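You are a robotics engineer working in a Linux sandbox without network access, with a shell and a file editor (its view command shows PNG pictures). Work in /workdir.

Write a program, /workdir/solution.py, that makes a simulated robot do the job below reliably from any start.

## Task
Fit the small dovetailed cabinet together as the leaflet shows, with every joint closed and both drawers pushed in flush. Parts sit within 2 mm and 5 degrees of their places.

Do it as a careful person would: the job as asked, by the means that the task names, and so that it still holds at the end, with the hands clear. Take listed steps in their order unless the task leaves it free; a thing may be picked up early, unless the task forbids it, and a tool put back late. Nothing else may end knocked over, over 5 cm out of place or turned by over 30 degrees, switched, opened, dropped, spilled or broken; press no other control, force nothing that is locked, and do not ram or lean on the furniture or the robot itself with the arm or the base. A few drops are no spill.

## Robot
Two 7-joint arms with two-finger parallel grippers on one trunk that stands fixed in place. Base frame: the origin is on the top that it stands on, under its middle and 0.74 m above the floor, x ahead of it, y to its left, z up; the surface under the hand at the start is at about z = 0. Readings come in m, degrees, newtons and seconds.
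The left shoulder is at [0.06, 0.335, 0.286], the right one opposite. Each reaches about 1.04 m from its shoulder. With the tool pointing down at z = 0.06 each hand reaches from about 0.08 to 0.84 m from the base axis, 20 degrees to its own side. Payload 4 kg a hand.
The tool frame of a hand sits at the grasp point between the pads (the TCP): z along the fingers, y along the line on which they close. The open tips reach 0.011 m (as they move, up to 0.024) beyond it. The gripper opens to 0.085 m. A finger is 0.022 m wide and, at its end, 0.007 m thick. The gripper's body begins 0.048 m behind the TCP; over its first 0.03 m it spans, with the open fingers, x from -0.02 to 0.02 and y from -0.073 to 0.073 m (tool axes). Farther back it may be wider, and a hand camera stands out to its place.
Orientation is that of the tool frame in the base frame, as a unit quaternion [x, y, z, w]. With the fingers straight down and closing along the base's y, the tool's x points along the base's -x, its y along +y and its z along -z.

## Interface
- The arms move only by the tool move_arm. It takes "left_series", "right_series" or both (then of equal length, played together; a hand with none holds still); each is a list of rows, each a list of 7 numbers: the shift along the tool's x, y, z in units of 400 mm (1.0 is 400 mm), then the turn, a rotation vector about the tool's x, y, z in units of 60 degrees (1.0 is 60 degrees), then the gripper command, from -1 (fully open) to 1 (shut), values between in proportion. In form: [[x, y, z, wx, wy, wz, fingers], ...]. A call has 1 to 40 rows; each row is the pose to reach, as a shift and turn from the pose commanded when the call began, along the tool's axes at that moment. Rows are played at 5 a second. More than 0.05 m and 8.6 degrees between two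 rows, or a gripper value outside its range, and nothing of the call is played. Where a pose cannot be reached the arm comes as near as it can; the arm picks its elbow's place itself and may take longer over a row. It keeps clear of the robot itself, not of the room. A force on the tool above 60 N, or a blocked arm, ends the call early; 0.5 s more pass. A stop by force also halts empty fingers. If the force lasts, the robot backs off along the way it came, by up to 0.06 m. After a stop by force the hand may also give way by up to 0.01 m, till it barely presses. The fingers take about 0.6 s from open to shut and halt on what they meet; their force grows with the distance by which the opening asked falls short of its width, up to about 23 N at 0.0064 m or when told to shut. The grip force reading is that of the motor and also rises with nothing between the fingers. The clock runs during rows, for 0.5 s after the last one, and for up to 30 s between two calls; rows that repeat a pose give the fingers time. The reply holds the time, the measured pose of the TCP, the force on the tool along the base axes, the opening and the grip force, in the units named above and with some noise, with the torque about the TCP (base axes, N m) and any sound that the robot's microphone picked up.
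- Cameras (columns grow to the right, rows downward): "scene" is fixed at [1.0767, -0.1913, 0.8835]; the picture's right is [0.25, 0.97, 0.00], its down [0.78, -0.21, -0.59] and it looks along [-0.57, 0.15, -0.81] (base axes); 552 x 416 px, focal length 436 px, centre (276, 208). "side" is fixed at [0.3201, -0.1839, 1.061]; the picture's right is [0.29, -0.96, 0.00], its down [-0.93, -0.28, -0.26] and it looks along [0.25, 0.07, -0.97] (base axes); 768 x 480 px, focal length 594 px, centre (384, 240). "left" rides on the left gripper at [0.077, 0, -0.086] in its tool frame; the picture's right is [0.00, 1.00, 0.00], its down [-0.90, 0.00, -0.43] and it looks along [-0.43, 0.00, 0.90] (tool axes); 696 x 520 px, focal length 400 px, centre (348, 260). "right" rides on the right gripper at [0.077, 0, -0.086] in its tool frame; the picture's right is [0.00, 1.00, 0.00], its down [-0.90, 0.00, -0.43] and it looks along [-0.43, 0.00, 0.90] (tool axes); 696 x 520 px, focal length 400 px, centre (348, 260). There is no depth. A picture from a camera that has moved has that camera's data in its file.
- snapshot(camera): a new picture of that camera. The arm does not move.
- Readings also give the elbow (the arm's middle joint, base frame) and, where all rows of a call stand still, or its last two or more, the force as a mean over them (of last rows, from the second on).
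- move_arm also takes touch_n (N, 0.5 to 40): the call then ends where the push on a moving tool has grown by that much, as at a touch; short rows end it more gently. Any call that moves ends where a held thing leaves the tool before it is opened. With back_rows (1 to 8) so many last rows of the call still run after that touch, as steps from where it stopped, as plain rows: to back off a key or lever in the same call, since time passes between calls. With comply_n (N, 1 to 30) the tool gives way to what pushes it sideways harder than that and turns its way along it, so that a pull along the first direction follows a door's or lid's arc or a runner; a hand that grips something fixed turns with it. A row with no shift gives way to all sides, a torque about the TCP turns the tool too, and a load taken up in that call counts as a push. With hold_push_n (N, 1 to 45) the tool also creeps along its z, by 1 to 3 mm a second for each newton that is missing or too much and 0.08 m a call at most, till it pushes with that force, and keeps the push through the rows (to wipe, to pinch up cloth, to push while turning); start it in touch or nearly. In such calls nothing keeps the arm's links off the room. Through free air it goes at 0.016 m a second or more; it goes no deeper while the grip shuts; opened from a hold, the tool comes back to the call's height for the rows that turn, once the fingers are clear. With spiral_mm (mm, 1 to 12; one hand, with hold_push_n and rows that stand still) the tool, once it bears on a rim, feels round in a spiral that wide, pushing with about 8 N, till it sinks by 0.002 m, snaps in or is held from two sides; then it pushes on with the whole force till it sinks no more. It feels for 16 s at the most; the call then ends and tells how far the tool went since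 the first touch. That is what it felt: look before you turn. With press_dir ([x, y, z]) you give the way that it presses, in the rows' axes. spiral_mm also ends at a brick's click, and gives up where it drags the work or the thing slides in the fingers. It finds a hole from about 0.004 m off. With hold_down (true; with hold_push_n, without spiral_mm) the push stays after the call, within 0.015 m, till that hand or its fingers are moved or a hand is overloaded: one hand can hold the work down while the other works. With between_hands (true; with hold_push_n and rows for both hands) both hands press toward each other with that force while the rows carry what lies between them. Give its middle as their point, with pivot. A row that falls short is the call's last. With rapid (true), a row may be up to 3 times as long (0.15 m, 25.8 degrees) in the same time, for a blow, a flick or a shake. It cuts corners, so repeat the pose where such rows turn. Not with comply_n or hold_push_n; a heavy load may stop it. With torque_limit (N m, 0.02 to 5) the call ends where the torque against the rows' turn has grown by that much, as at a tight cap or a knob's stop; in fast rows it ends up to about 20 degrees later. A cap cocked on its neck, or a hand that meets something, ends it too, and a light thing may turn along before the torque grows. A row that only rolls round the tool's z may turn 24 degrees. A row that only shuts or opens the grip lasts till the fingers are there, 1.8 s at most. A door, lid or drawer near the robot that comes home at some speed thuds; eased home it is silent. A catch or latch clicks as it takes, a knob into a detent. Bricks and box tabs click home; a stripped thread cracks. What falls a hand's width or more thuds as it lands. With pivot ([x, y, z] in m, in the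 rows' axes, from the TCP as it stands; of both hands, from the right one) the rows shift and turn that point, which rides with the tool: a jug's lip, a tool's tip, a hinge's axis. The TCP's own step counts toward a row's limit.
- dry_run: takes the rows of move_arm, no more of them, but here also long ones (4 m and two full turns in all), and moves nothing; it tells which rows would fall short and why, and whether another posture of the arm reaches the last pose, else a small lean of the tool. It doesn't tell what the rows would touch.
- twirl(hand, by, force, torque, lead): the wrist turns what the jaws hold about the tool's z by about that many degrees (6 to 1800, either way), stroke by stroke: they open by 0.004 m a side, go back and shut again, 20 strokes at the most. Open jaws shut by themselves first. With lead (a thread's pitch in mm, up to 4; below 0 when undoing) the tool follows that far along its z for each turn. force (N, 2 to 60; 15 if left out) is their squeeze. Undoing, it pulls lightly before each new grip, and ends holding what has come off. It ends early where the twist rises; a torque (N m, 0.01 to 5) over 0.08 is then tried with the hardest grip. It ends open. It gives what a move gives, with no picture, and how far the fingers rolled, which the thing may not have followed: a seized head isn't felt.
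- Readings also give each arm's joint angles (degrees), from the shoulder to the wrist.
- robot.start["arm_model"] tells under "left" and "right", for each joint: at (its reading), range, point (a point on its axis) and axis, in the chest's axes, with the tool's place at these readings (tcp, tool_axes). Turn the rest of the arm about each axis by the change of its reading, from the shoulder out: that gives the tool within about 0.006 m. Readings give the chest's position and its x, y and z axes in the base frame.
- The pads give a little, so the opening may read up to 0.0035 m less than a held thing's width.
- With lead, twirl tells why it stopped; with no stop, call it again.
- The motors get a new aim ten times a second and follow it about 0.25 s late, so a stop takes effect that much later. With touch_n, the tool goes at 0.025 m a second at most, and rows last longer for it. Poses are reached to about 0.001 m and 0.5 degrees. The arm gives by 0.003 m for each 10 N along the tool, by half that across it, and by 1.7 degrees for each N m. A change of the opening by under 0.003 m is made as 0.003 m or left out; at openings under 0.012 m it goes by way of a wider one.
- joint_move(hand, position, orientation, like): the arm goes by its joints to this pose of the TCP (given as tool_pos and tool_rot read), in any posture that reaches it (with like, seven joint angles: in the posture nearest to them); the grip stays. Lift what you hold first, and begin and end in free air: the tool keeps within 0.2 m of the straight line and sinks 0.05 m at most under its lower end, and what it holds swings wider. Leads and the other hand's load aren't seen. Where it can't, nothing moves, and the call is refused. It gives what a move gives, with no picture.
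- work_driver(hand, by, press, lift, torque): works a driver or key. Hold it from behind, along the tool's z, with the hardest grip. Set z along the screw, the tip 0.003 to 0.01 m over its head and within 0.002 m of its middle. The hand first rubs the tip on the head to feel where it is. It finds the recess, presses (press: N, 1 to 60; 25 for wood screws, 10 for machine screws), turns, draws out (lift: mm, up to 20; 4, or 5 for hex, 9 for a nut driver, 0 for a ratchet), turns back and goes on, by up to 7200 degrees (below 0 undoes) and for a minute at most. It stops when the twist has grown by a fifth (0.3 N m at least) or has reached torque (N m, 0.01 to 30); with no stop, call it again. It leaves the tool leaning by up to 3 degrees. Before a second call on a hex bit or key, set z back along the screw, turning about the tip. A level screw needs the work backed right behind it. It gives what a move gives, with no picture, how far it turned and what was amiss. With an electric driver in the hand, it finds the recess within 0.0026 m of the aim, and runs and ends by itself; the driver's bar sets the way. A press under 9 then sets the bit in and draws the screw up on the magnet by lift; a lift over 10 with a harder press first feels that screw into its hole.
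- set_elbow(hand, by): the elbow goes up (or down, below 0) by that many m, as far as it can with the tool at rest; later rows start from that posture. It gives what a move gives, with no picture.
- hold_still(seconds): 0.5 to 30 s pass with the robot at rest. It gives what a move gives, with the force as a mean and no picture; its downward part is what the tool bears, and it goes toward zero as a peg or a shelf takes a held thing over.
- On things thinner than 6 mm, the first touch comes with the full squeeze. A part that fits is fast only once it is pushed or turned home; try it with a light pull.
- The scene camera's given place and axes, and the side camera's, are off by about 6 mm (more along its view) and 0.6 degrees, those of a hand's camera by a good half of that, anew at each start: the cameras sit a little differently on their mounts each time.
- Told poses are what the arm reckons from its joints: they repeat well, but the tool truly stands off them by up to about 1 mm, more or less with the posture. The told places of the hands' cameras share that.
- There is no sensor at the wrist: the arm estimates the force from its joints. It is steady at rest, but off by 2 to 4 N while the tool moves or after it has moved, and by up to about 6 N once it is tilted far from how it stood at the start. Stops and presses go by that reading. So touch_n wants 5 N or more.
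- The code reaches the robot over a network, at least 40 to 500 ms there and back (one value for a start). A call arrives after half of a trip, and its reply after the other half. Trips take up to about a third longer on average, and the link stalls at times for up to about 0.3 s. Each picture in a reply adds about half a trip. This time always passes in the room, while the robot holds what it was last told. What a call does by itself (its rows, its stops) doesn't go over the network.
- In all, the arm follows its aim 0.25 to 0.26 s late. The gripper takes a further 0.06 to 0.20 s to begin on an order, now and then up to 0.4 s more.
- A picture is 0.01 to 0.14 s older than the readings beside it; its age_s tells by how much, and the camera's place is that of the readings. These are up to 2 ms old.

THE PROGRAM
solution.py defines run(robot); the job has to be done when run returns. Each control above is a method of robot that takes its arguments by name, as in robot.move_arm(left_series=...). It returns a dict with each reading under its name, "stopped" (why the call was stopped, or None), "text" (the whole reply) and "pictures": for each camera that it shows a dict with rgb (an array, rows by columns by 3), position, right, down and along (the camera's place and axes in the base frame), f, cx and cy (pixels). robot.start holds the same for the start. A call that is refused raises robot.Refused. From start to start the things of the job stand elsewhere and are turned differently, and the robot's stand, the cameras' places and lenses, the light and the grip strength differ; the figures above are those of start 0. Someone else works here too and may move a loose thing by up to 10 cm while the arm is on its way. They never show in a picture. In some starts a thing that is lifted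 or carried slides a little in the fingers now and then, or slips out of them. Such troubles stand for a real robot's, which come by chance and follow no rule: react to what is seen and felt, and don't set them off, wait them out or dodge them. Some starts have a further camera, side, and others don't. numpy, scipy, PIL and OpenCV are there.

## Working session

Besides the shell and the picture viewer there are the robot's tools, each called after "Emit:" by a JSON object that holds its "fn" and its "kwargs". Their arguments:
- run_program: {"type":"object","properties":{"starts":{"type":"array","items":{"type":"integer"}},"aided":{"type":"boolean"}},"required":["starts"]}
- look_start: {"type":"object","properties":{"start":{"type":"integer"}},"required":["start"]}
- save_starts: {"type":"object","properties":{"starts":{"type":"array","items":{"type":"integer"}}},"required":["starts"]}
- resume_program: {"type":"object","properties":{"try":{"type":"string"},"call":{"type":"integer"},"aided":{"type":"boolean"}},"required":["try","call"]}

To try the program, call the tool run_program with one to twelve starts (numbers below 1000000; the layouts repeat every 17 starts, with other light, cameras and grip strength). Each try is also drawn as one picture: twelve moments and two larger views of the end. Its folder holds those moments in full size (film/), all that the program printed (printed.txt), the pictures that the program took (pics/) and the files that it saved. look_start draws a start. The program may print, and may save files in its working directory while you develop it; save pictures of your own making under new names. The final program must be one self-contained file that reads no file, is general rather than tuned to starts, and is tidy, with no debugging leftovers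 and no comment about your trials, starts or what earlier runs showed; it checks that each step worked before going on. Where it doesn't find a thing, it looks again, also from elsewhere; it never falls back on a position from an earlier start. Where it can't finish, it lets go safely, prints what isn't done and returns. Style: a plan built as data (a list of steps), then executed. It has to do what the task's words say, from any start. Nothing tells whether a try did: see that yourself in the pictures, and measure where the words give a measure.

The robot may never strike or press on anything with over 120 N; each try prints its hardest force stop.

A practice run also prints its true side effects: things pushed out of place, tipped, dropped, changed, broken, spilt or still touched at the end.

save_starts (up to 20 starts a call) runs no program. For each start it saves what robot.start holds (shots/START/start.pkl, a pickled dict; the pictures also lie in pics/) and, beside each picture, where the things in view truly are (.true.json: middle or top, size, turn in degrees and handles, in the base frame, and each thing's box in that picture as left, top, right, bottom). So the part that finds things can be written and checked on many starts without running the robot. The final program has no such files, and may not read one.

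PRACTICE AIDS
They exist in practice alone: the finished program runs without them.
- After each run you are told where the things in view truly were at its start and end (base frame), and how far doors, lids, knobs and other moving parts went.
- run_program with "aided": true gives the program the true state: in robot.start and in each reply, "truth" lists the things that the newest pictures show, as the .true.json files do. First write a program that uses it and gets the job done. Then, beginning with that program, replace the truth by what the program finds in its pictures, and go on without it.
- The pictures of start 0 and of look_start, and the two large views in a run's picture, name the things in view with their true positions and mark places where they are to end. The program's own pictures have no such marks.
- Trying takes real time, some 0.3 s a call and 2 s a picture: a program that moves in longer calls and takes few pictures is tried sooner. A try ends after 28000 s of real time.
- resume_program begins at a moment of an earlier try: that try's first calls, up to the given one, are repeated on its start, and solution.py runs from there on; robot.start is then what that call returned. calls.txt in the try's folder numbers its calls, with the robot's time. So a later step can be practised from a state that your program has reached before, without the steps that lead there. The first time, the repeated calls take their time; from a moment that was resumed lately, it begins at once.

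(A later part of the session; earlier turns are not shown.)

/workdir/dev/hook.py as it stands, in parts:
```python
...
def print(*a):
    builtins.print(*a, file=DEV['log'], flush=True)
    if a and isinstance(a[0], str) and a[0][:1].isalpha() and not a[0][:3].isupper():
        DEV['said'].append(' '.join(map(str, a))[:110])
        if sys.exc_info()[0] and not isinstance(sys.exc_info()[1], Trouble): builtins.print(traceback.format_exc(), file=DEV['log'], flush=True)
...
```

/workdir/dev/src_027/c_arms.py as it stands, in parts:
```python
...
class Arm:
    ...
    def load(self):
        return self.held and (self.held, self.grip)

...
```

```bash
cd /workdir; cat src/c_arms.py; sed -n 66,86p src/g_job.py
```

```text
# ----------------------------------------------------------------------------------- arms

FULL_OPENING = 85.
MARGIN = 18.
HOVER = 65.
SINKS, SLIDES = (np.array([pose(x, 0, z, ry=turn) for x, z, turn in itertools.product(xs, np.arange(-9, 22, 1.5), range(-54, 55, 3))])
                 for xs in ([0], np.arange(-15, 16, 1.5)))
PARKED = np.array([0., -5, 0, 60, 0, 60, 0])
SWIVELS = np.array(list(itertools.product(np.arange(-90, 91, 10), both(1), both(1))), float).T
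MAST = np.array([(0, 0, 25, 66), (0, 0, 60, 59), (50, 0, 85, 34), (-50, 0, 85, 39), (-100, 0, 85, 39), (-130, 0, 850, 130)]
                + [(*point, 30) for point in np.linspace((-10, 0, 84), (-155, 0, 690), 20)], float)


def fingertip(width):
    """How far the tips reach beyond the tool point at this opening."""
    return 11 + 57.15 * (np.sqrt(1 - (width / 114.3 - 0.103) ** 2) - 0.767)


def hand_spheres(width):
    """The hand as spheres (x, y, z, radius) in the tool frame."""
    tip, pad = fingertip(width), width / 2
    finger = [(x, pad + 3.3, tip - back, 3.3) for x in (-7.7, -2.6, 2.6, 7.7) for back in (3.3, 9)]
    finger += [(x, pad + 6.3, tip - back, 6.3) for x in both(4.7) for back in (12, 19, 26, 33)]
    finger += [(x, pad + 24, tip - 47, 10) for x in both(5)]
    finger += [(x, *point, 8) for x in (-11.5, 0, 11.5) for point in np.linspace((pad + 8, tip - 42), (13, -80), 4)]
    finger += [(0, *point, 15) for point in np.linspace((pad + 24, tip - 55), (52 + width / 8, -66 - width / 5), 3)]
    body = [(0, y, -68, 20) for y in (-20, 0, 20)] + [(0, 0, z, 41) for z in (-125, -160, -200, -240)]
    body += [(-42, y, z, 19) for y in both(8) for z in (-95, -112)] + [(83, 0, -100, 24), (55, 0, -117, 14)]
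    body += [(62, y, -156, 26) for y in both(22)]
    return np.array(finger + [(x, -y, z, radius) for x, y, z, radius in finger] + body)


def slit(width):
    """A strip beyond the hand that its camera sees between the fingers' links, in the tool frame."""
    return np.array([(-30, -1, 5), (-30, 1, 5), (-90, 1, 5), (-90, -1, 5)]) * (1, width / 2 + 1, 1)


def as_spheres(points):
    return np.insert(points, 3, 0, axis=1)


def placed(motion, spheres):
    centres = carry(motion, spheres[:, :3])
    return np.concatenate([centres, np.broadcast_to(spheres[:, 3:], centres.shape[:-1] + (1,))], axis=-1)


def clearance(spheres, things, balls=()):
    """For each row of spheres, its least distance from the table, the things and further spheres."""
    centres, radii = spheres[..., :3], spheres[..., 3]
    least = centres[..., 2] - radii
    for thing in things:
        local = carry(inv(thing.pose), centres)
        near = norm(local - local.clip(thing.shape.low, thing.shape.high), axis=-1) - radii < 60
        local, boxes = local[near][:, None], thing.shape.boxes
        beyond = np.maximum(boxes[:, 0] - local, local - boxes[:, 1])
        distance = norm(beyond.clip(0, None), axis=-1) + beyond.max(-1).clip(None, 0)
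        least[near] = np.minimum(least[near], distance.min(1, initial=99) - radii[near])
    if len(balls):
        distance, index = cKDTree(balls[:, :3]).query(centres, k=3)
        least = np.minimum(least, (distance - balls[index, 3]).min(-1) - radii)
    return least.min(-1)


class Linkage:
    """Forward and inverse kinematics of an arm whose joints roll and pitch by turns."""

    def __init__(self, model, chest):
        points, axes = 1000 * np.array(model['point'] + [model['tcp']]), unit(np.array(model['axis'] + model['tool_axes']))
        for joint in range(6, -1, -1):
            back = Rotation.from_rotvec(-model['at'][joint] * axes[joint], degrees=True).as_matrix()
            points[joint + 1:] = (points[joint + 1:] - points[joint]) @ back.T + points[joint]
            axes[joint + 1:] = axes[joint + 1:] @ back.T
        self.points, self.limits = points + 1000 * np.array(chest), np.array(model['range'])
        self.signs, self.tool_axes = np.sign(axes[:7].sum(1)), np.round(axes[7:].T)
        self.shoulder = np.r_[self.points[0, :2], self.points[1, 2]]
        self.lengths = np.diff(self.points[1::2, 2])

    def forward(self, postures):
        """The joints' places and the tool's pose."""
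        angles, axes = np.radians(postures) * self.signs, np.eye(3)
        places = [np.broadcast_to(self.points[0], angles.shape[:-1] + (3,))]
        for joint, link in enumerate(np.diff(self.points, axis=0)):
            axes = axes @ spin(2 - joint % 2, angles[..., joint])
            places.append(places[-1] + axes @ link)
        return np.stack(places, axis=-2), frame(places[-1], axes @ self.tool_axes)

    def inverse(self, tool):
        """A posture for each entry of SWIVELS, and how far each stays from its nearest joint limit."""
        swivel, shoulder_flip, wrist_flip = np.radians(SWIVELS[0])[:, None], SWIVELS[1], SWIVELS[2]
        upper, fore, hand = self.lengths
        aim = np.tile(tool[:3, 3], (len(swivel), 1))
        for _ in range(5):
            reach = aim - hand * tool[:3, 2] - self.shoulder
            span = norm(reach, axis=1, keepdims=True).clip(upper - fore + 10, upper + fore - 0.1)
            ahead = unit(reach)
            aside = unit(np.cross(Z, ahead))
            share = (upper ** 2 + span ** 2 - fore ** 2) / (2 * upper * span)
            up = share * ahead + np.sqrt(1 - share ** 2) * (np.cos(swivel) * np.cross(ahead, aside) + np.sin(swivel) * aside)
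            angles = [np.arctan2(shoulder_flip * up[:, 1], shoulder_flip * up[:, 0]), shoulder_flip * np.arccos(up[:, 2])]
            axes = spin(2, angles[0]) @ spin(1, angles[1])
            out = np.einsum('nji,nj->ni', axes, unit(span * ahead - upper * up))
            angles += [np.arctan2(out[:, 1], out[:, 0]), np.arccos(out[:, 2])]
            rest = np.swapaxes(axes @ spin(2, angles[2]) @ spin(1, angles[3]), 1, 2) @ tool[:3, :3] @ self.tool_axes.T
            angles += [np.arctan2(wrist_flip * rest[:, 1, 2], wrist_flip * rest[:, 0, 2]),
                       wrist_flip * np.arccos(rest[:, 2, 2].clip(-1, 1)),
                       np.arctan2(wrist_flip * rest[:, 2, 1], -wrist_flip * rest[:, 2, 0])]
            postures = np.degrees(np.stack(angles, axis=1)) * self.signs
            miss = tool[:3, 3] - self.forward(postures)[0][:, -1]
            aim += miss
        room = np.minimum(postures - self.limits[:, 0], self.limits[:, 1] - postures) * (1, 2, 1, 2, 1, 2, 1)
        return postures, np.where(norm(miss, axis=1) < 2, room.min(1), -99)

    def spheres(self, postures):
        """The moving links as spheres."""
        places = self.forward(postures)[0]
        shoulder, elbow, wrist = places[..., 1, :], places[..., 3, :], places[..., 5, :]
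        centres = np.concatenate([np.linspace(shoulder, elbow, 8, axis=-2)[..., 3:, :],
                                  np.linspace(elbow, wrist, 6, axis=-2)[..., 1:, :]], axis=-2)
        return np.insert(centres, 3, 54, axis=-1)

    @property
    def column(self):
        return np.array([(*self.shoulder[:2], height, 60) for height in range(20, 310, 36)])


class Arm:
    """One arm with its gripper and camera."""

    def __init__(self, cell, name):
        self.cell, self.name, self.lens = cell, name, Lens()
        self.linkage = Linkage(cell.reading['arm_model'][name], cell.reading['chest position'])
        self.lens.learn(self.view(cell.reading))
        self.aim, self.opening = self.pose, FULL_OPENING
        self.held = self.grip = self.anchor = self.span = None
        self.trail, self.visited, self.dead_ends, self.tried = [], [], [], []

    def read(self, what):
        return np.array(self.cell.reading[f'{self.name}_{what}'], float)

    @property
    def posture(self):
        return self.read('joint angles')

    @property
    def width(self):
        return 1000 * float(self.read('width'))

    @property
    def pose(self):
        return frame(1000 * self.read('tool_pos'), Rotation.from_quat(self.read('tool_rot')).as_matrix())

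    @property
    def parked(self):
        return self.pose[2, 3] > 700

    @property
    def other(self):
        return first(arm for arm in self.cell.arms if arm is not self)

    @property
    def edge_on(self):
        """Whether the camera has hardly more than the edge of what the hand holds."""
        return self.span < 15

    @property
    def load(self):
        return self.held and (self.held, self.grip)

    @property
    def spheres(self):
        return np.vstack([self.linkage.spheres(self.posture), placed(self.pose, hand_spheres(self.width))])

    def call(self, control, **arguments):
        """Use a control of the robot; returns why it stopped early, if it did."""
        try:
            self.cell.reading = getattr(self.cell.robot, control)(**arguments)
        except self.cell.robot.Refused as refusal:
            raise Refusal(f'the {self.name} arm refused {control}: {refusal}') from refusal
        if part := self.held:
            part.pose = self.pose @ self.grip
            if self.width < self.span - 2.5:
                self.held, self.aim, self.trail = None, self.pose, self.trail or [pose(z=HOVER) @ self.pose]
                part.pose = frame((*part.centre[:2], 15), part.pose[:3, :3])
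                part.lose()
                self.forget()
                raise Trouble(f'the {part.kind} slipped out of the {self.name} hand')
        return self.cell.reading['stopped']

    def forget(self):
        """Forget the postures and the grips that have not worked."""
        self.dead_ends, self.tried = [], []

    def view(self, reply):
        return View(reply['pictures'][self.name], self.pose[:3, 3], self.lens)

    def look(self):
        view = self.view(self.cell.robot.snapshot(camera=self.name))
        if self.opening == FULL_OPENING:
            self.lens.learn(view)
        view.mask(self.spheres, carry(view.hand, slit(self.width)), self.cell.rest_of_robot(self))
        if self.held:
            self.held.pose = view.hand @ self.grip
        return view

    def line(self, goal, step=15., **options):
        """Move the tool straight to a pose, by about step in each row; returns why it stopped early, if it did."""
        start, change = self.aim, twist(inv(self.aim) @ goal)
        count = int(np.ceil(max(norm(change[:3]), 3 * norm(change[3:])) / step).clip(1, 39))
        shares = np.minimum(np.arange(1, count + 2) / count, 1)
        rows = np.insert(np.outer(shares, change / np.repeat((400, 60), 3)), 6, 1 - 2 * self.opening / FULL_OPENING, axis=1)
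        stop = self.call('move_arm', **{f'{self.name}_series': rows.tolist()}, **options)
        self.aim = goal
        if stop := stop or (gap(goal, self.pose)[0] > 7 and 'it falls short'):
            done = twist(inv(start) @ self.pose) @ change / max(change @ change, 1e-6)
            self.aim = start @ pose(*np.clip(done, 0, 1) * change)
            if gap(self.aim, self.pose)[0] > 5:
                self.aim = self.pose
        return stop

    def fingers(self, opening):
        self.opening = float(np.clip(opening, 0, FULL_OPENING))
        self.line(self.aim)

    def advance(self, goal, step):
        """Feel straight ahead into a tight place, and remember the way out."""
        self.trail.append(self.aim)
        if stop := self.line(goal, step, touch_n=9):
            raise Trouble(f'the {self.name} hand met something: {stop}')

    def back_out(self, keep=0):
        while len(self.trail) > keep:
            goal = self.trail.pop()
            if gap(self.aim, goal)[0] > 0.5 and (stop := self.line(goal, 8)):
                raise Trouble(f'the {self.name} hand does not come away: {stop}')

    def take(self, part, grip):
        self.held, self.grip, self.anchor, self.span = part, grip, grip, self.width
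        part.rest = part.fixture = part.home = None

    def let_go(self):
        self.held, self.trail = None, [self.aim @ pose(z=-HOVER)]
        self.fingers(self.width + 12)
        self.back_out()

    def follow(self, view, *others):
        """Measure how the held part sits in the fingers: as it did, or sunk under its weight, or slid some other way.

        The hand's own picture tells little of a shift along its line of sight, and least for a part that it has edge on.
        Without other views such a shift alone never counts as a slide.
        """
        def pinch_along(direction):
            return frame(pinch[:3, 3], pinch[:3, :3]) @ pose(ry=heading_of((direction @ pinch[:3, :3])[::-2]))

        part, things, pinch = self.held, self.cell.things, view.hand @ pose(z=fingertip(self.span) - 8)
        part.pose, plumb, views = view.hand @ self.anchor, pinch_along(-Z), [view, *others]
        start, line_of_sight = inv(plumb) @ part.pose, pinch_along(part.centre - view.pose[:3, 3])
        spread = (1.5, .3, 1.5, .3, 2, .3) if others else (.5, .3, .1, .3, .5, .3)
        fit(views, [Group([part], line_of_sight, spread)], things, (4, 3, 2, 2))
        grade, gain = edge_grade(views, [part], things), 0.25 if self.edge_on and not others else 0.1
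        for slides, aside in ((SINKS, 0.3), (SLIDES, 2)):
            if grade < 0.8:
                before, index = part.pose, view.edges_in_sight(part, things)
                _, pixels, normals, weights = view.outline(part, index)
                slid = hunt(views, part, plumb @ slides @ start, (max(aside, spread[0]), .3, 2, .3, 3, .3), things, pivot=plumb)
                moved = abs(((view.outline(part, index)[1] - pixels) * normals).sum(1)) > 4
                if slid > grade + gain and (others or weights @ moved > 0.7 or grade < 0.38):
                    grade, self.anchor = slid, inv(view.hand) @ part.pose
                else:
                    part.pose = before
        self.grip = inv(view.hand) @ part.pose
        if grade < 0.38:
            raise Trouble(f'the {part.kind} is not to be made out in the hand')

    def body(self, width, load=None):
        """The hand and what it holds, given as (thing, grip), as spheres in the tool frame."""
        spheres = hand_spheres(width)
        if load:
            points = carry(load[1], np.vstack([load[0].shape.edge[::4], load[0].shape.face[::6]]))
            spheres = np.vstack([spheres, as_spheres(points)])
        return spheres

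    def room(self, postures, body):
        """For each posture the whole arm's clearance from known things, and its height over the unknown ones."""
        spheres = np.concatenate([self.linkage.spheres(postures), placed(self.linkage.forward(postures)[1], body)], axis=-2)
        return np.c_[clearance(spheres, self.cell.obstacles(self.held), self.cell.rest_of_robot(self)),
                     (spheres[..., 2] - spheres[..., 3]).min(-1) - self.cell.floor]

    def stance(self, poses, start=None, reserved=None):
        """The easiest posture at the first pose from which the arm can go straight through the others, and its cost."""
        postures, room = (np.array(values) for values in zip(*map(self.linkage.inverse, poses)))
        room, jump = room.min(0), abs(np.diff(postures, axis=0)).max((0, 2), initial=0)
        way = abs(postures[0] - (self.posture if start is None else start))
        bend = abs(postures[..., [3, 5]]).min((0, 2))
        costs = (0.25 * abs(SWIVELS[0]) + 0.06 * way.max(1) + 0.02 * way.sum(1) + 0.1 * jump
                 + (25 - room).clip(0, None) + (30 - bend).clip(0, None) + (abs(postures[0, :, 0]) - 90).clip(0, None))
        tried = abs(postures[0] - np.reshape(self.dead_ends, (-1, 1, 7)))[..., :4].max(2).min(0, initial=99) < 15
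        usable = np.flatnonzero((room > 7) & (jump < 50) & (bend > 12) & ~tried)
        for index in usable[costs[usable].argsort()]:
            links = self.linkage.spheres(postures[:, index])
            if clearance(links, self.cell.obstacles(self.held), self.cell.stand if reserved is None else reserved).min() > 20:
                return postures[0, index], costs[index]
        return None, np.inf

    def route(self, goal):
        """Postures that lead to the goal with nothing in the way, by way of recent ones and ones higher up; or None."""
        body, random = self.body(max(self.width, self.opening), self.load), np.random.default_rng(len(self.dead_ends))
        ends = np.array([self.posture, goal])
        wanted, places = self.room(ends, body) - 2, self.linkage.forward(ends)[1][:, :3, 3]
        nodes = [*ends, *self.visited[-8:]]
        for scatter, share, lift in itertools.product((0, 6, 12, 20, 30), (0, 0.5, 1), (0.04, 0.1, 0.18, 0.3, 0.6, 1)):
            node = ends[0] + share * (ends[1] - ends[0]) + random.normal(0, scatter, 7)
            node[1::2] += lift * (PARKED - node)[1::2]
            nodes.append(node.clip(*(self.linkage.limits - both(5)).T))
        nodes = np.array(nodes)

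        def free(postures):
            away = norm(self.linkage.forward(postures)[1][:, None, :3, 3] - places, axis=2)
            return (self.room(postures, body) > (wanted + 0.2 * away[..., None]).min(1).clip(None, MARGIN)).all(1)

        @functools.cache
        def passable(a, b):
            postures = np.linspace(nodes[a], nodes[b], int(abs(nodes[b] - nodes[a]).max() / 1.5) + 3)
            tools = self.linkage.forward(postures)[1][:, :3, 3]
            return (norm(tools - np.linspace(tools[0], tools[-1], len(tools)), axis=1).max() < 180
                    and tools[:, 2].min() > tools[[0, -1], 2].min() - 40 and free(postures[::5]).all() and free(postures).all())

        nodes = np.vstack([ends, nodes[2:][free(nodes[2:])]])
        heights = self.linkage.forward(nodes)[1][:, 2, 3] * bool(self.held)
        costs = 25 + norm(nodes[:, None] - nodes, axis=2) + 0.5 * (heights - 150).clip(0, None)
        while (previous := dijkstra(costs, indices=1, return_predecessors=True)[1])[0] >= 0:
            path = [0]
            while path[-1] != 1:
                path.append(previous[path[-1]])
            if not (blocked := first(edge for edge in zip(path, path[1:]) if not passable(*sorted(edge)))):
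                return list(nodes[path[1:]])
            costs[blocked] = costs[blocked[::-1]] = np.inf

    def travel(self, choose):
        """Go to the posture that choose() gives, asking again while it proves to be a dead end."""
        self.back_out()
        for _ in range(5):
            if (goal := choose()) is None:
                raise Trouble(f'the {self.name} arm does not reach')
            self.dead_ends.append(goal)
            if route := self.route(goal):
                break
        else:
            raise Trouble(f'the {self.name} arm has no free way')
        for start, end in zip([self.posture] + route, route):
            if abs(end - start).max() > 0.5:
                self.visited.append(start)
                self.swing(start, end)
        del self.dead_ends[-1:]

    def swing(self, start, end):
        """Move by the joints; a way that is long, or that the arm will not go at once, is gone in two halves."""
        way, tool = abs(end - start).max(), self.linkage.forward(end)[1]
        if way < 100:
            with contextlib.suppress(Refusal):
                stop = self.call('joint_move', hand=self.name, position=(tool[:3, 3] / 1000).tolist(), like=end.tolist(),
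                                 orientation=Rotation.from_matrix(tool[:3, :3]).as_quat().tolist())
                self.aim = self.pose if stop else tool
                if stop:
                    raise Trouble(f'the {self.name} arm was stopped on its way: {stop}')
                return
        if way < 6:
            raise Trouble(f'the {self.name} arm will not go on')
        self.swing(start, (start + end) / 2)
        self.swing((start + end) / 2, end)

    def go(self, poses):
        """Go to the first pose, in a posture from which the arm can go straight through the others."""
        self.travel(lambda: self.stance(poses)[0])

    def park(self):
        """Raise the arm out of the other one's way, turned aside as far as a wall demands."""
        if not self.parked:
            postures = np.array([(swing, *PARKED[1:6], self.posture[6].clip(-160, 160)) for swing in (0, 12, -12, 25, -25)])
            self.travel(lambda: postures[self.room(postures, self.body(self.opening, self.load))[:, 0].clip(None, 12).argmax()])

    def viewpoint(self, target, distances, elevations, headings=range(0, 360, 30)):
        """The easiest posture that aims the camera at the target, and its cost; earlier choices are preferred."""
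        body, things, best = self.body(FULL_OPENING), self.cell.obstacles(self.held), (None, np.inf)
        reserved = np.vstack([self.cell.stand] + [self.other.spheres + (0, 0, sink, 35) for sink in (10, -50) if self.other.held])
        for (far, distance), (low, elevation), heading in itertools.product(enumerate(distances), enumerate(elevations), headings):
            if 12 * (far + low) > best[1]:
                continue
            tool = frame(target) @ pose(rz=heading) @ pose(ry=90 + elevation) @ pose(z=-distance, rz=90) @ inv(CAMERA)
            spheres = placed(tool, body)
            if (clearance(spheres, things, reserved) > MARGIN and (spheres[:, 2] - spheres[:, 3]).min() > self.cell.floor + 10
                    and self.cell.in_sight(target, tool)):
                posture, cost = self.stance([tool], reserved=reserved)
                best = min(best, (posture, cost + 12 * (far + low)), key=lambda choice: choice[1])
        return best

    def look_at(self, *choices):
        self.travel(lambda: self.viewpoint(*choices)[0])
        self.line(self.aim)
        return self.look()

                self.put_down(detour[0].arm, detour[1])
            elif pickup := first(map(place.relay, ready)):
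                return self.hand_over(pickup, place)
            elif stroke := first(rake(self.cell, part) for part in place.spares):
                self.draw(stroke)
            elif not any(self.lay_aside(other) for part in place.spares for other in self.cell.loose_parts_near(part)):
                break
        raise Trouble(f'no hand can take the {place.kind} to its place')

    def pick(self, pickup, twin=np.eye(4)):
        """Take a part from where it lies and lift it."""
        arm, part = pickup.arm, pickup.part
        self.cell.engage(arm)
        self.seize(pickup, twin)
        arm.trail = [pose(z=HOVER) @ arm.aim]
        arm.back_out()

    def hand_over(self, pickup, place):
        """Take a part with one hand and pass it to the other, held so that it can go in; returns that other arm."""
        giver, part = pickup.arm, pickup.part
        self.cell.engage(giver.other)
```

```bash
cd /workdir; cat dev/h8.py; ls runs | tail -8; python3 dev/h8.py $(ls -d runs/*029*501002* | head -1 | xargs basename) 50,110 2>&1 | cut -c1-220 | head -70
```

```text
exec(open('/workdir/dev/off.py').read())
R=Run(sys.argv[1]); a,b=map(int,sys.argv[2].split(','))
for i in range(a,b):
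    d=R.d[i]; th=d['after']; bot=[t for t in th if t[0]=='bottom'][0][1]; jig=[t for t in th if t[0]=='jig'][0][1]
    tr=d['truth']; tr=tr['things'] if isinstance(tr,dict) else tr
    held=[k for k,t in enumerate(d['before']) if t[2]]
    tb=[1000*np.array(t['centre']) for t in tr if t['name']=='cabinet bottom']
    o=''
    if held:
        p=th[held[0]][1][:3,3]; c=sorted((1000*np.array(t['centre']) for t in tr if th[held[0]][0] in t['name']),key=lambda c:norm(c-p))
        if c: o='part err %s'%(p-c[0]).round(1)
    print(i,d['arm'][0],'jig',jig[:3,3].round(1),'bot',bot[:3,3].round(1),'true',tb[0] if tb else '',o)
029_start142
029_start144
029_start146
029_start150
029_start156
029_start500016
029_start501002
029_start502003
50 r jig [579.5  -4.9   0.3] bot [579.2  -4.6  14.3] true [580. -15.  14.] 
51 r jig [579.5  -4.9   0.3] bot [579.2  -4.6  14.3] true [580. -15.  14.] 
52 r jig [579.5  -5.    0.3] bot [579.7  -6.2  14.3] true [580. -15.  14.] 
53 r jig [579.5  -5.    0.3] bot [579.7  -6.2  14.3] true [580. -15.  14.] 
54 r jig [579.9  -5.   -0.4] bot [580.2  -4.6  13.6] true [580. -15.  14.] 
55 r jig [579.9  -5.   -0.4] bot [580.2  -4.6  13.6] true [580. -15.  14.] 
56 r jig [579.9  -5.   -0.4] bot [580.2  -4.6  13.6] true [580. -15.  14.] 
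57 r jig [579.9  -5.   -0.4] bot [580.2  -4.6  13.6] true [580. -15.  14.] 
58 r jig [579.9  -5.   -0.4] bot [580.2  -4.6  13.6] true [581.  -7.  28.] part err [-0.9  1.4 -0.4]
59 r jig [579.   -4.5  -0.6] bot [579.7  -5.8  13.4] true [581.  -7.  28.] part err [-0.8  1.1 -0.4]
60 r jig [579.   -4.9   0. ] bot [575.4  -7.6  14. ] true [580.  -7.  20.] part err [-1.1  0.3 -0.8]
61 r jig [579.   -4.7  -0.2] bot [572.2  -7.7  13.8] true [580.  -8.  14.] part err [-0.6  1.  -0.8]
62 r jig [579.1  -4.7  -0.5] bot [570.5  -7.7  13.4] true [580.  -8.  14.] part err [-1.1  0.4 -0.7]
63 r jig [579.1  -4.7  -0.6] bot [569.4  -7.5  13.4] true [580.  -8.  14.] part err [-0.8  0.5 -0.9]
64 l jig [579.1  -4.7  -0.6] bot [569.4  -7.5  13.4] true [580.  -8.  14.] 
65 r jig [579.4  -4.5  -0.5] bot [568.9  -7.3  13.5] true [580.  -8.  14.] part err [-0.7  0.6 -0.6]
66 l jig [579.4  -4.5  -0.5] bot [567.   -7.3  13.5] true [580.  -8.  14.] 
67 r jig [579.2  -5.   -0.2] bot [563.6  -7.6  13.8] true [581.  -8.  14.] part err [-0.5  0.  -0. ]
68 l jig [579.2  -5.   -0.2] bot [563.6  -7.7  13.8] true [581.  -8.  14.] 
69 r jig [579.2  -4.7  -0.5] bot [562.2  -7.3  13.5] true [580.  -8.  14.] part err [-0.4  0.5  0.4]
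70 l jig [579.2  -4.7  -0.5] bot [562.2  -7.3  13.5] true [580.  -8.  14.] 
71 r jig [579.   -4.8  -0.3] bot [559.6  -7.4  13.7] true [581.  -8.  14.] part err [-1.7  0.   1. ]
72 l jig [579.1  -4.7  -0.3] bot [559.6  -7.4  13.7] true [581.  -8.  14.] 
73 r jig [579.4  -5.   -0.1] bot [559.   -7.6  13.9] true [581.  -8.  14.] part err [-0.3  0.5  0.1]
74 l jig [579.4  -5.   -0.1] bot [559.   -7.6  13.9] true [581.  -8.  14.] 
75 r jig [579.2  -4.7  -0.3] bot [556.5  -7.4  13.7] true [581.  -8.  14.] part err [-0.3  0.3 -0.3]
76 l jig [579.2  -4.7  -0.4] bot [556.5  -7.4  13.7] true [581.  -8.  14.] 
77 r jig [579.3  -4.8  -0.3] bot [555.6  -7.4  13.7] true [581.  -8.  14.] part err [-0.6  0.6 -0.2]
78 l jig [579.3  -4.8  -0.3] bot [555.6  -7.4  13.7] true [581.  -8.  14.] 
79 r jig [579.2  -4.7  -0.3] bot [553.2  -7.3  13.7] true [581.  -8.  14.] part err [-0.6  0.2 -0.3]
80 l jig [579.2  -4.6  -0.3] bot [553.2  -7.3  13.7] true [581.  -8.  14.] 
81 r jig [579.3  -4.6  -0.3] bot [551.8  -7.2  13.7] true [581.  -8.  14.] part err [-0.4  0.4 -0.2]
82 l jig [579.3  -4.6  -0.3] bot [551.8  -7.2  13.7] true [581.  -8.  14.] 
83 r jig [579.3  -4.7  -0.3] bot [548.2  -7.2  13.7] true [581.  -8.  14.] part err [-0.6  0.3 -0.4]
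84 l jig [579.3  -4.7  -0.3] bot [548.2  -7.2  13.7] true [581.  -8.  14.] 
85 r jig [579.3  -4.8  -0.4] bot [547.8  -7.3  13.6] true [581.  -8.  14.] part err [-0.4  0.4 -0.4]
86 l jig [579.3  -4.8  -0.4] bot [547.8  -7.3  13.7] true [581.  -8.  14.] 
87 r jig [579.2  -4.7  -0.3] bot [546.2  -7.2  13.7] true [581.  -8.  14.] part err [-0.6  0.6 -0.4]
88 l jig [579.2  -4.7  -0.3] bot [546.2  -7.2  13.7] true [581.  -8.  14.] 
89 r jig [579.3  -4.8  -0.3] bot [545.2  -7.2  13.6] true [581.  -8.  14.] part err [-1.1  0.  -0.4]
90 l jig [579.3  -4.8  -0.3] bot [545.2  -7.2  13.7] true [581.  -8.  14.] 
91 r jig [579.2  -4.6  -0.4] bot [541.7  -7.1  13.6] true [581.  -8.  14.] part err [-1.1  0.8 -0.4]
92 l jig [579.2  -4.6  -0.4] bot [541.6  -7.1  13.6] true [581.  -8.  14.] 
93 r jig [579.2  -4.8  -0.2] bot [540.7  -7.2  13.8] true [581.  -8.  14.] part err [-0.5 -0.  -0.2]
94 l jig [579.2  -4.8  -0.2] bot [540.7  -7.2  13.8] true [581.  -8.  14.] 
95 r jig [579.2  -4.7  -0.6] bot [538.9  -7.   13.4] true [581.  -8.  14.] part err [-0.8  0.1 -0.4]
96 l jig [579.2  -4.6  -0.6] bot [538.9  -7.   13.5] true [581.  -8.  14.] 
97 r jig [579.2  -4.6  -0.6] bot [538.3  -7.   13.5] true [581.  -8.  14.] part err [-1.   0.2 -0.7]
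98 l jig [579.2  -4.6  -0.6] bot [538.3  -7.   13.5] true [581.  -8.  14.] 
99 r jig [579.3  -5.   -0.4] bot [534.2  -7.4  13.6] true [581.  -8.  14.] part err [-0.5  0.1 -0.3]
100 l jig [579.4  -5.   -0.4] bot [534.2  -7.4  13.6] true [581.  -8.  14.] 
101 r jig [579.1  -4.7  -0.6] bot [532.9  -7.   13.4] true [581.  -8.  14.] part err [-1.3  0.2 -0.5]
102 l jig [579.1  -4.7  -0.6] bot [532.9  -7.   13.4] true [581.  -8.  14.] 
103 r jig [579.5  -4.8  -0.6] bot [532.1  -7.1  13.4] true [581.  -8.  14.] part err [-0.6  0.  -0.4]
104 l jig [579.5  -4.8  -0.6] bot [532.1  -7.1  13.4] true [581.  -8.  14.] 
105 r jig [579.5  -4.7  -0.3] bot [531.6  -7.   13.7] true [581.  -8.  14.] part err [-0.6  0.2 -0.2]
106 l jig [579.5  -4.7  -0.3] bot [531.7  -7.   13.7] true [581.  -8.  14.] 
107 r jig [579.3  -4.7  -0.1] bot [529.2  -6.9  13.9] true [581.  -8.  14.] part err [-0.5  0.4 -0.2]
108 l jig [579.3  -4.7  -0.1] bot [529.2  -6.9  14. ] true [581.  -8.  14.] 
109 r jig [579.1  -4.9  -0.3] bot [527.9  -7.1  13.7] true [581.  -8.  14.] part err [-1.3  0.1 -0. ]
```

```bash
cd /workdir; cat dev/hook.py; cat dev/y11.py; cat dev/s2.sh
```

```text
# ======================= development hooks (not part of the final program)
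import os, time, pickle, sys, traceback, builtins
np.set_printoptions(suppress=True, precision=2, linewidth=250)
DEV = dict(n=0, cell=None, views=[], log=open('log.txt', 'w'), said=[], truth=None, cpu=time.process_time())
def print(*a):
    builtins.print(*a, file=DEV['log'], flush=True)
    if a and isinstance(a[0], str) and a[0][:1].isalpha() and not a[0][:3].isupper():
        DEV['said'].append(' '.join(map(str, a))[:110])
        if sys.exc_info()[0] and not isinstance(sys.exc_info()[1], Trouble): builtins.print(traceback.format_exc(), file=DEV['log'], flush=True)
def _wrap(owner, name, after=None, before=None):
    f = getattr(owner, name)
    def g(*a, **k):
        if before: before(*a, **k)
        r = f(*a, **k)
        if after: after(r, *a, **k)
        return r
    g.__name__ = name
    setattr(owner, name, g)
    for i, step in enumerate(PLAN):
        if step.action is f: PLAN[i] = step._replace(action=g)
def _cpu():
    d = time.process_time() - DEV['cpu']; DEV['cpu'] += d
    return 'CPU %.0f' % d if d > 4 else ''
_armcall = Arm.call
def _call(s, control, **a):
    _flush(s.cell); cpu = _cpu(); rd0 = s.cell.reading
    if DEV['n'] > 1100: raise RuntimeError('too many calls')
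    try: return _armcall(s, control, **a)
    finally:
        rd = s.cell.reading; r = rd['stopped'] if rd is not rd0 else 'REFUSED'; DEV['n'] += rd is not rd0
        opts = {k: v for k, v in a.items() if k not in ('left_series', 'right_series', 'hand', 'position', 'orientation', 'like')}
        extra = [l for l in rd['text'].split('\n') if not l.startswith(('left', 'right', 'chest', 'clock', 'stopped', 'truth'))]
        print('  #%d' % DEV['n'], s.name[0], control[:5], opts or '', s.pose[:3, 3].round(1), ('q %s dq %.0f' % (s.posture.round(), abs(s.posture - a['like']).max())) if 'like' in a else 'F %s' % s.read('force'), 'w %.1f' % s.width, 't %.0f' % rd['clock'], ('STOP ' + r[:110]) if r else '', ('EXTRA ' + str(extra)[:200]) if extra and rd is not rd0 else '', cpu)
Arm.call = _call
def _look(v, s):
    DEV['n'] += 1; DEV['cell'] = s.cell; v.n = DEV['n']; DEV['last'] = v; v.arm = s.name
    v.before = [(t.kind, t.pose.copy(), t is s.held) for t in s.cell.things]
    print('  #%d' % DEV['n'], s.name[0], 'look', len(DEV['views']), _cpu())
def _flush(cell):
    if (v := DEV.get('last')) is not None:
        DEV['last'] = None
        DEV['views'].append(dict(n=v.n, arm=v.arm, told=v.told, focal=v.focal, middle=v.middle, free=np.packbits(v.free), range=__import__('zlib').compress((v.range / 4).clip(0, 255).astype(np.uint8).tobytes(), 1), mount=v.lens.mount, table=v.lens.table_colour, before=v.before, after=[(t.kind, t.pose.copy(), t.home) for t in cell.things], truth=DEV['truth']))
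        if len(DEV['views']) % 10 == 0: pickle.dump(DEV['views'], open('views.pkl', 'wb'))
_wrap(Arm, 'look', _look, lambda s: _flush(s.cell))
_wrap(Lens, 'learn', lambda r, l, v: len(l.sightings) < 5 and print('LENS', len(l.sightings), twist(l.mount)))
_wrap(Cell, 'find_parts', lambda r, c: print('FOUND', [(t.kind, t.centre.round().tolist(), round(twist(t.pose)[5])) for t in c.things if not t.fixture]))
def _pk(j, p, *a):
    T = p.part.pose @ inv(p.grasp.grip)
    print('PICK', p.part.kind, p.arm.name, 'cost %.0f w %.0f open %.0f lean %.0f' % (p.cost, p.grasp.width, p.opening, np.degrees(np.arccos(min(1, -T[2, 2])))), 'grip', p.grasp.grip[:3, 3].round(), 'at', p.part.centre.round(), '' if a else 'DETOUR')
_wrap(Job, 'pick', None, _pk)
_wrap(Job, 'hand_over', None, lambda *a: print('HANDOVER'))
_wrap(Job, 'draw', None, lambda j, s: print('RAKE', s.arm.name, s.way[1][:3, 3], s.way[-1][:3, 3]))
_wrap(Job, 'put_down', None, lambda j, a, s: print('PUTDOWN', a.name, twist(s)))
_wrap(Job, 'attempt', None, lambda j, a, *g: print('=====', a.__name__, g[:1] if g and isinstance(g[0], str) else ''))
_wrap(Place, 'lag', lambda r, *a: print('     lag %.1f' % r))
_hunt = hunt
def hunt(views, thing, *a, **k):
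    was = thing.pose; g = _hunt(views, thing, *a, **k); h = views[0].hand
    if k.get('count') not in (2, 3): print('     hunt %.2f' % g, twist(inv(h) @ thing.pose @ inv(was) @ h)[[0, 2, 4]])
    return g
def _obs(v, j, arm, watched):
    b = j.cell.of_kind('bottom')[0].pose; p = arm.held; v = DEV['last']
    rel = inv(b) @ p.pose
    if rel[2, 2] < 0: rel = rel @ pose(ry=180)
    if DEV['truth']:
        tr = DEV['truth']; tr = tr['things'] if isinstance(tr, dict) else tr
        bs = [t for t in tr if t['name'] == 'cabinet bottom']; ps = sorted((t for t in tr if p.kind in t['name']), key=lambda t: norm(1000 * np.array(t['centre']) - p.centre))
        if bs and ps: print('     TRUE    rel', carry(inv(pose(*1000 * np.array(bs[0]['centre']), rz=bs[0]['yaw'])), 1000 * np.array([ps[0]['centre']]))[0], 'tilt', ps[0].get('tilt'), 'yaw %.1f' % ((ps[0]['yaw'] - bs[0]['yaw'] + 90) % 180 - 90))
    print('     observe rel', twist(rel), 'grip', twist(arm.grip)[:3], 'jig', twist(j.cell.jig.pose), 'grade %.2f %.2f' % (edge_grade([v], [p], j.cell.things), edge_grade([v], j.cell.cluster(j.cell.jig), j.cell.things)), 'W' if watched else '')
_wrap(Job, 'observe', _obs)
_wrap(Cell, 'measure', lambda r, c, views, t, **k: print('     measure', t.kind, twist(t.pose), 'grade %.2f' % edge_grade(views, [t], c.things), r))
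_wrap(Cell, 'retrieve', lambda r, c, p, v: print('REFOUND', r, p.kind, twist(p.pose), p.rest is None))
_wrap(Cell, 'orient', lambda r, c, p: print('ORIENT', p.kind, twist(p.pose), p.oriented))
_wrap(Place, 'sits', lambda r, p, views, **k: p.part and print('SEATED', r, p.kind, twist(inv(p.seat()) @ p.part.pose), np.round(edge_evidence(views, [p.part], p.cell.things), 1)))
_wrap(Job, 'inspect', lambda r, j: print('INSPECT creep %.1f' % j.cell.creep))
_wrap(Job, 'witness', lambda r, *a: print('WITNESS', r))
try: DEV['start'] = int(os.getcwd().split('start')[-1].split('_')[0])
except Exception: DEV['start'] = 0
DEV['drops'] = [['side2', 'top1'], ['back panel1', 'handle1'], ['divider1', 'drawer1'], ['side1', 'drawer2']][DEV['start'] // 1000 % 4] if 500000 <= DEV['start'] < 600000 else []
DEV['seen'] = Counter()
def _inject(j, arm, place):
    DEV['seen'][place.kind] += 1
    if place.kind + str(DEV['seen'][place.kind]) in DEV['drops']:
        rnd = np.random.default_rng(DEV['start'] + sum(DEV['seen'].values()))
        way = place.passage(arm.held, arm.grip, arm.width, margin=-0.5)
        off = np.r_[rnd.uniform(-35, 35, 2), rnd.uniform(25, 50)]
        arm.go([frame(off) @ way[0], way[0]])
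        print('INJECT', place.kind, off)
        arm.fingers(arm.width + 15); arm.fingers(0)
_wrap(Job, 'insert', None, _inject)
_run = run
def run(robot):
    t0 = time.time(); snap = robot.snapshot; print('CWD', os.getcwd())
    def snapshot(**k):
        r = snap(**k); DEV['truth'] = r.get('truth')
        return r
    try: robot.snapshot = snapshot
    except Exception: pass
    try: _run(robot)
    except Exception: print(traceback.format_exc()); DEV['said'][-1] = 'CRASH ' + traceback.format_exc()[-200:]
    _flush(DEV['cell'])
    pickle.dump(DEV['views'], open('views.pkl', 'wb'))
    builtins.print('real %.0f cpu %.0f' % (time.time() - t0, time.process_time()), DEV['said'][-6:])
exec(open('/workdir/dev/off.py').read())
import re
class C(Cell):
    def __init__(s): pass
for path in sorted(sum((glob.glob('/workdir/runs/'+g) for g in sys.argv[1:]),[])):
    R=Run(path); last=None; out=[]
    for l in open(path+'/log.txt'):
        if m:=re.match(r'  #\d+ . look (\d+)',l): last=int(m[1])
        if l.startswith('     measure jig') and last<len(R.d):
            v,th=R.view(last,'before'); c=C(); c.things=th; c.jig,c.bottom=th[:2]
            for t,a in zip(th,R.d[last-1]['after']):
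                if a[2] is not None: t.home=a[2]; t.fixture=c.jig
            c.measure([v],c.jig); was=c.bottom.pose; g=edge_grade([v],c.cluster(c.jig)[1:],th); t0=time.time(); c.follow_cabinet([v])
            tr=R.d[last]['truth'] or []; tr=tr['things'] if isinstance(tr,dict) else tr
            out.append('%.2f'%g if c.bottom.pose is was else '\n  %d %.2f->%.2f %s true %s %.0fs\n'%(last,g,edge_grade([v],c.cluster(c.jig)[1:],th),c.bottom.centre.round(1),[t['centre'] for t in tr if t['name']=='cabinet bottom'],time.time()-t0))
    print(path[14:],*out)
#!/bin/bash
# very compact story
grep -v "^  #\|hunt\|LENS\|CWD\|^     \|SEATED\|INSPECT\|WITNESS\|ORIENT\|PUSHED\|FOUND \[\|recover" /workdir/runs/$1/log.txt | sed 's/array//g; s/  */ /g' | cut -c1-${2:-110}
```

```bash
cd /workdir; cat > dev/y12.py <<'EOF'
import sys,glob,pickle,numpy as np
from numpy.linalg import inv
from scipy.spatial.transform import Rotation as R
for path in sorted(sum((glob.glob('/workdir/runs/'+g) for g in sys.argv[1:]),[])):
    try: d=pickle.load(open(path+'/views.pkl','rb'))
    except Exception as e: continue
    rel=[]
    for v in d:
        th=v['after']
        if len(th)>1 and th[0][0]=='jig':
            m=inv(th[0][1])@th[1][1]; rel.append(np.r_[m[:3,3],R.from_matrix(m[:3,:3]).as_rotvec(degrees=True)])
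    rel=np.array(rel); print(path[14:],rel.min(0).round(1),rel.max(0).round(1))
EOF
python3 dev/y12.py '023*' '025*' '029*' '028*'
```

```text
023_start125 [-0.6 -0.5 14.  -0.  -0.  -0.3] [ 0.2  0.8 14.1  0.   0.   0.6]
023_start126 [-0.4 -0.7 14.  -0.  -0.  -0.8] [ 0.3  1.4 14.1  0.1  0.   0.3]
023_start127 [-1.6 -1.2 14.  -0.   0.  -0.6] [ 2.5  1.8 14.   0.   0.1  0.4]
023_start128 [-0.8 -1.  14.  -0.  -0.  -0.4] [ 0.4  1.8 14.1  0.1  0.   0.3]
023_start129 [-1.2 -0.5 14.  -0.  -0.  -0.9] [ 0.8  1.5 14.1  0.   0.   1. ]
023_start130 [-0.4 -0.2 14.  -0.  -0.  -0.6] [ 0.5  1.7 14.1  0.   0.   0.3]
023_start132 [-1.  -2.1 14.  -0.  -0.  -0.4] [ 0.1  0.5 14.1  0.   0.   0.4]
023_start133 [-0.5 -1.5 14.  -0.  -0.  -0.7] [ 3.6  1.7 14.   0.1  0.1  0.4]
023_start134 [-0.6 -9.9 14.  -0.  -0.  -1.9] [ 1.1  0.3 14.1  0.1  0.   1.8]
023_start137 [-2.5 -0.1 14.   0.  -0.  -0.1] [ 0.3  1.7 14.1  0.   0.   0.4]
025_start133 [-0.9 -0.5 14.  -0.  -0.   0. ] [ 0.5  0.8 14.1  0.   0.   1. ]
025_start134 [-0.1 -0.3 14.  -0.  -0.  -0.9] [ 0.8  0.9 14.1  0.   0.   0.1]
025_start138 [-0.4 -0.5 14.  -0.  -0.  -0. ] [ 0.3  1.2 14.1  0.1  0.   0.8]
025_start139 [-0.7 -0.1 14.  -0.  -0.  -0.6] [ 0.2  1.5 14.1  0.   0.   0.3]
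025_start140 [-0.9 -1.1 14.  -0.  -0.  -0.2] [ 0.   0.7 14.1  0.   0.   0.3]
025_start141 [-0.7 -0.3 14.  -0.  -0.  -0.1] [ 0.2  1.4 14.1  0.   0.   0.6]
028_start500016 [-0.2 -1.5 14.  -0.  -0.  -0.3] [ 0.9  1.3 14.1  0.   0.   1.3]
028_start501009 [-1.3 -0.  14.  -0.  -0.  -0.4] [ 0.4  1.8 14.1  0.   0.   0.7]
028_start502003 [-3.9  0.  14.  -0.  -0.  -0.1] [ 0.4  2.6 14.   0.   0.   4. ]
028_start503001 [-0.8 -1.  14.  -0.  -0.  -0.5] [ 0.2  0.4 14.1  0.   0.   0.2]
028_start505006 [-0.7 -0.5 14.  -0.  -0.  -0.2] [ 0.1  0.8 14.1  0.   0.   0.5]
028_start505010 [-0.8 -0.3 14.  -0.  -0.  -0.4] [ 0.5  1.3 14.1  0.   0.   0.2]
029_start142 [-0.7 -0.2 14.  -0.  -0.  -0.8] [ 0.2  1.3 14.1  0.   0.   0.1]
029_start144 [-0.1 -0.1 14.   0.  -0.  -0.1] [ 0.7  1.4 14.1  0.1  0.   0.6]
029_start146 [-1.1 -0.3 14.  -0.  -0.  -0.4] [ 0.1  1.5 14.1  0.   0.   0.5]
029_start150 [-0.5 -1.4 14.  -0.  -0.  -1.1] [ 0.3  0.6 14.1  0.   0.   0.3]
029_start156 [-0.8 -0.6 14.  -0.  -0.  -0.4] [ 0.2  0.6 14.1  0.   0.   0.6]
029_start500016 [-0.  -0.7 14.  -0.  -0.  -0.5] [ 1.1  0.6 14.1  0.   0.   0.3]
029_start501002 [-70.7  -3.4  13.9  -0.   -0.2  -1.4] [ 0.6  0.4 14.   0.   0.   4.4]
029_start502003 [-0.8 -0.  14.  -0.  -0.  -0.6] [ 0.3  1.8 14.1  0.   0.   0.1]
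```

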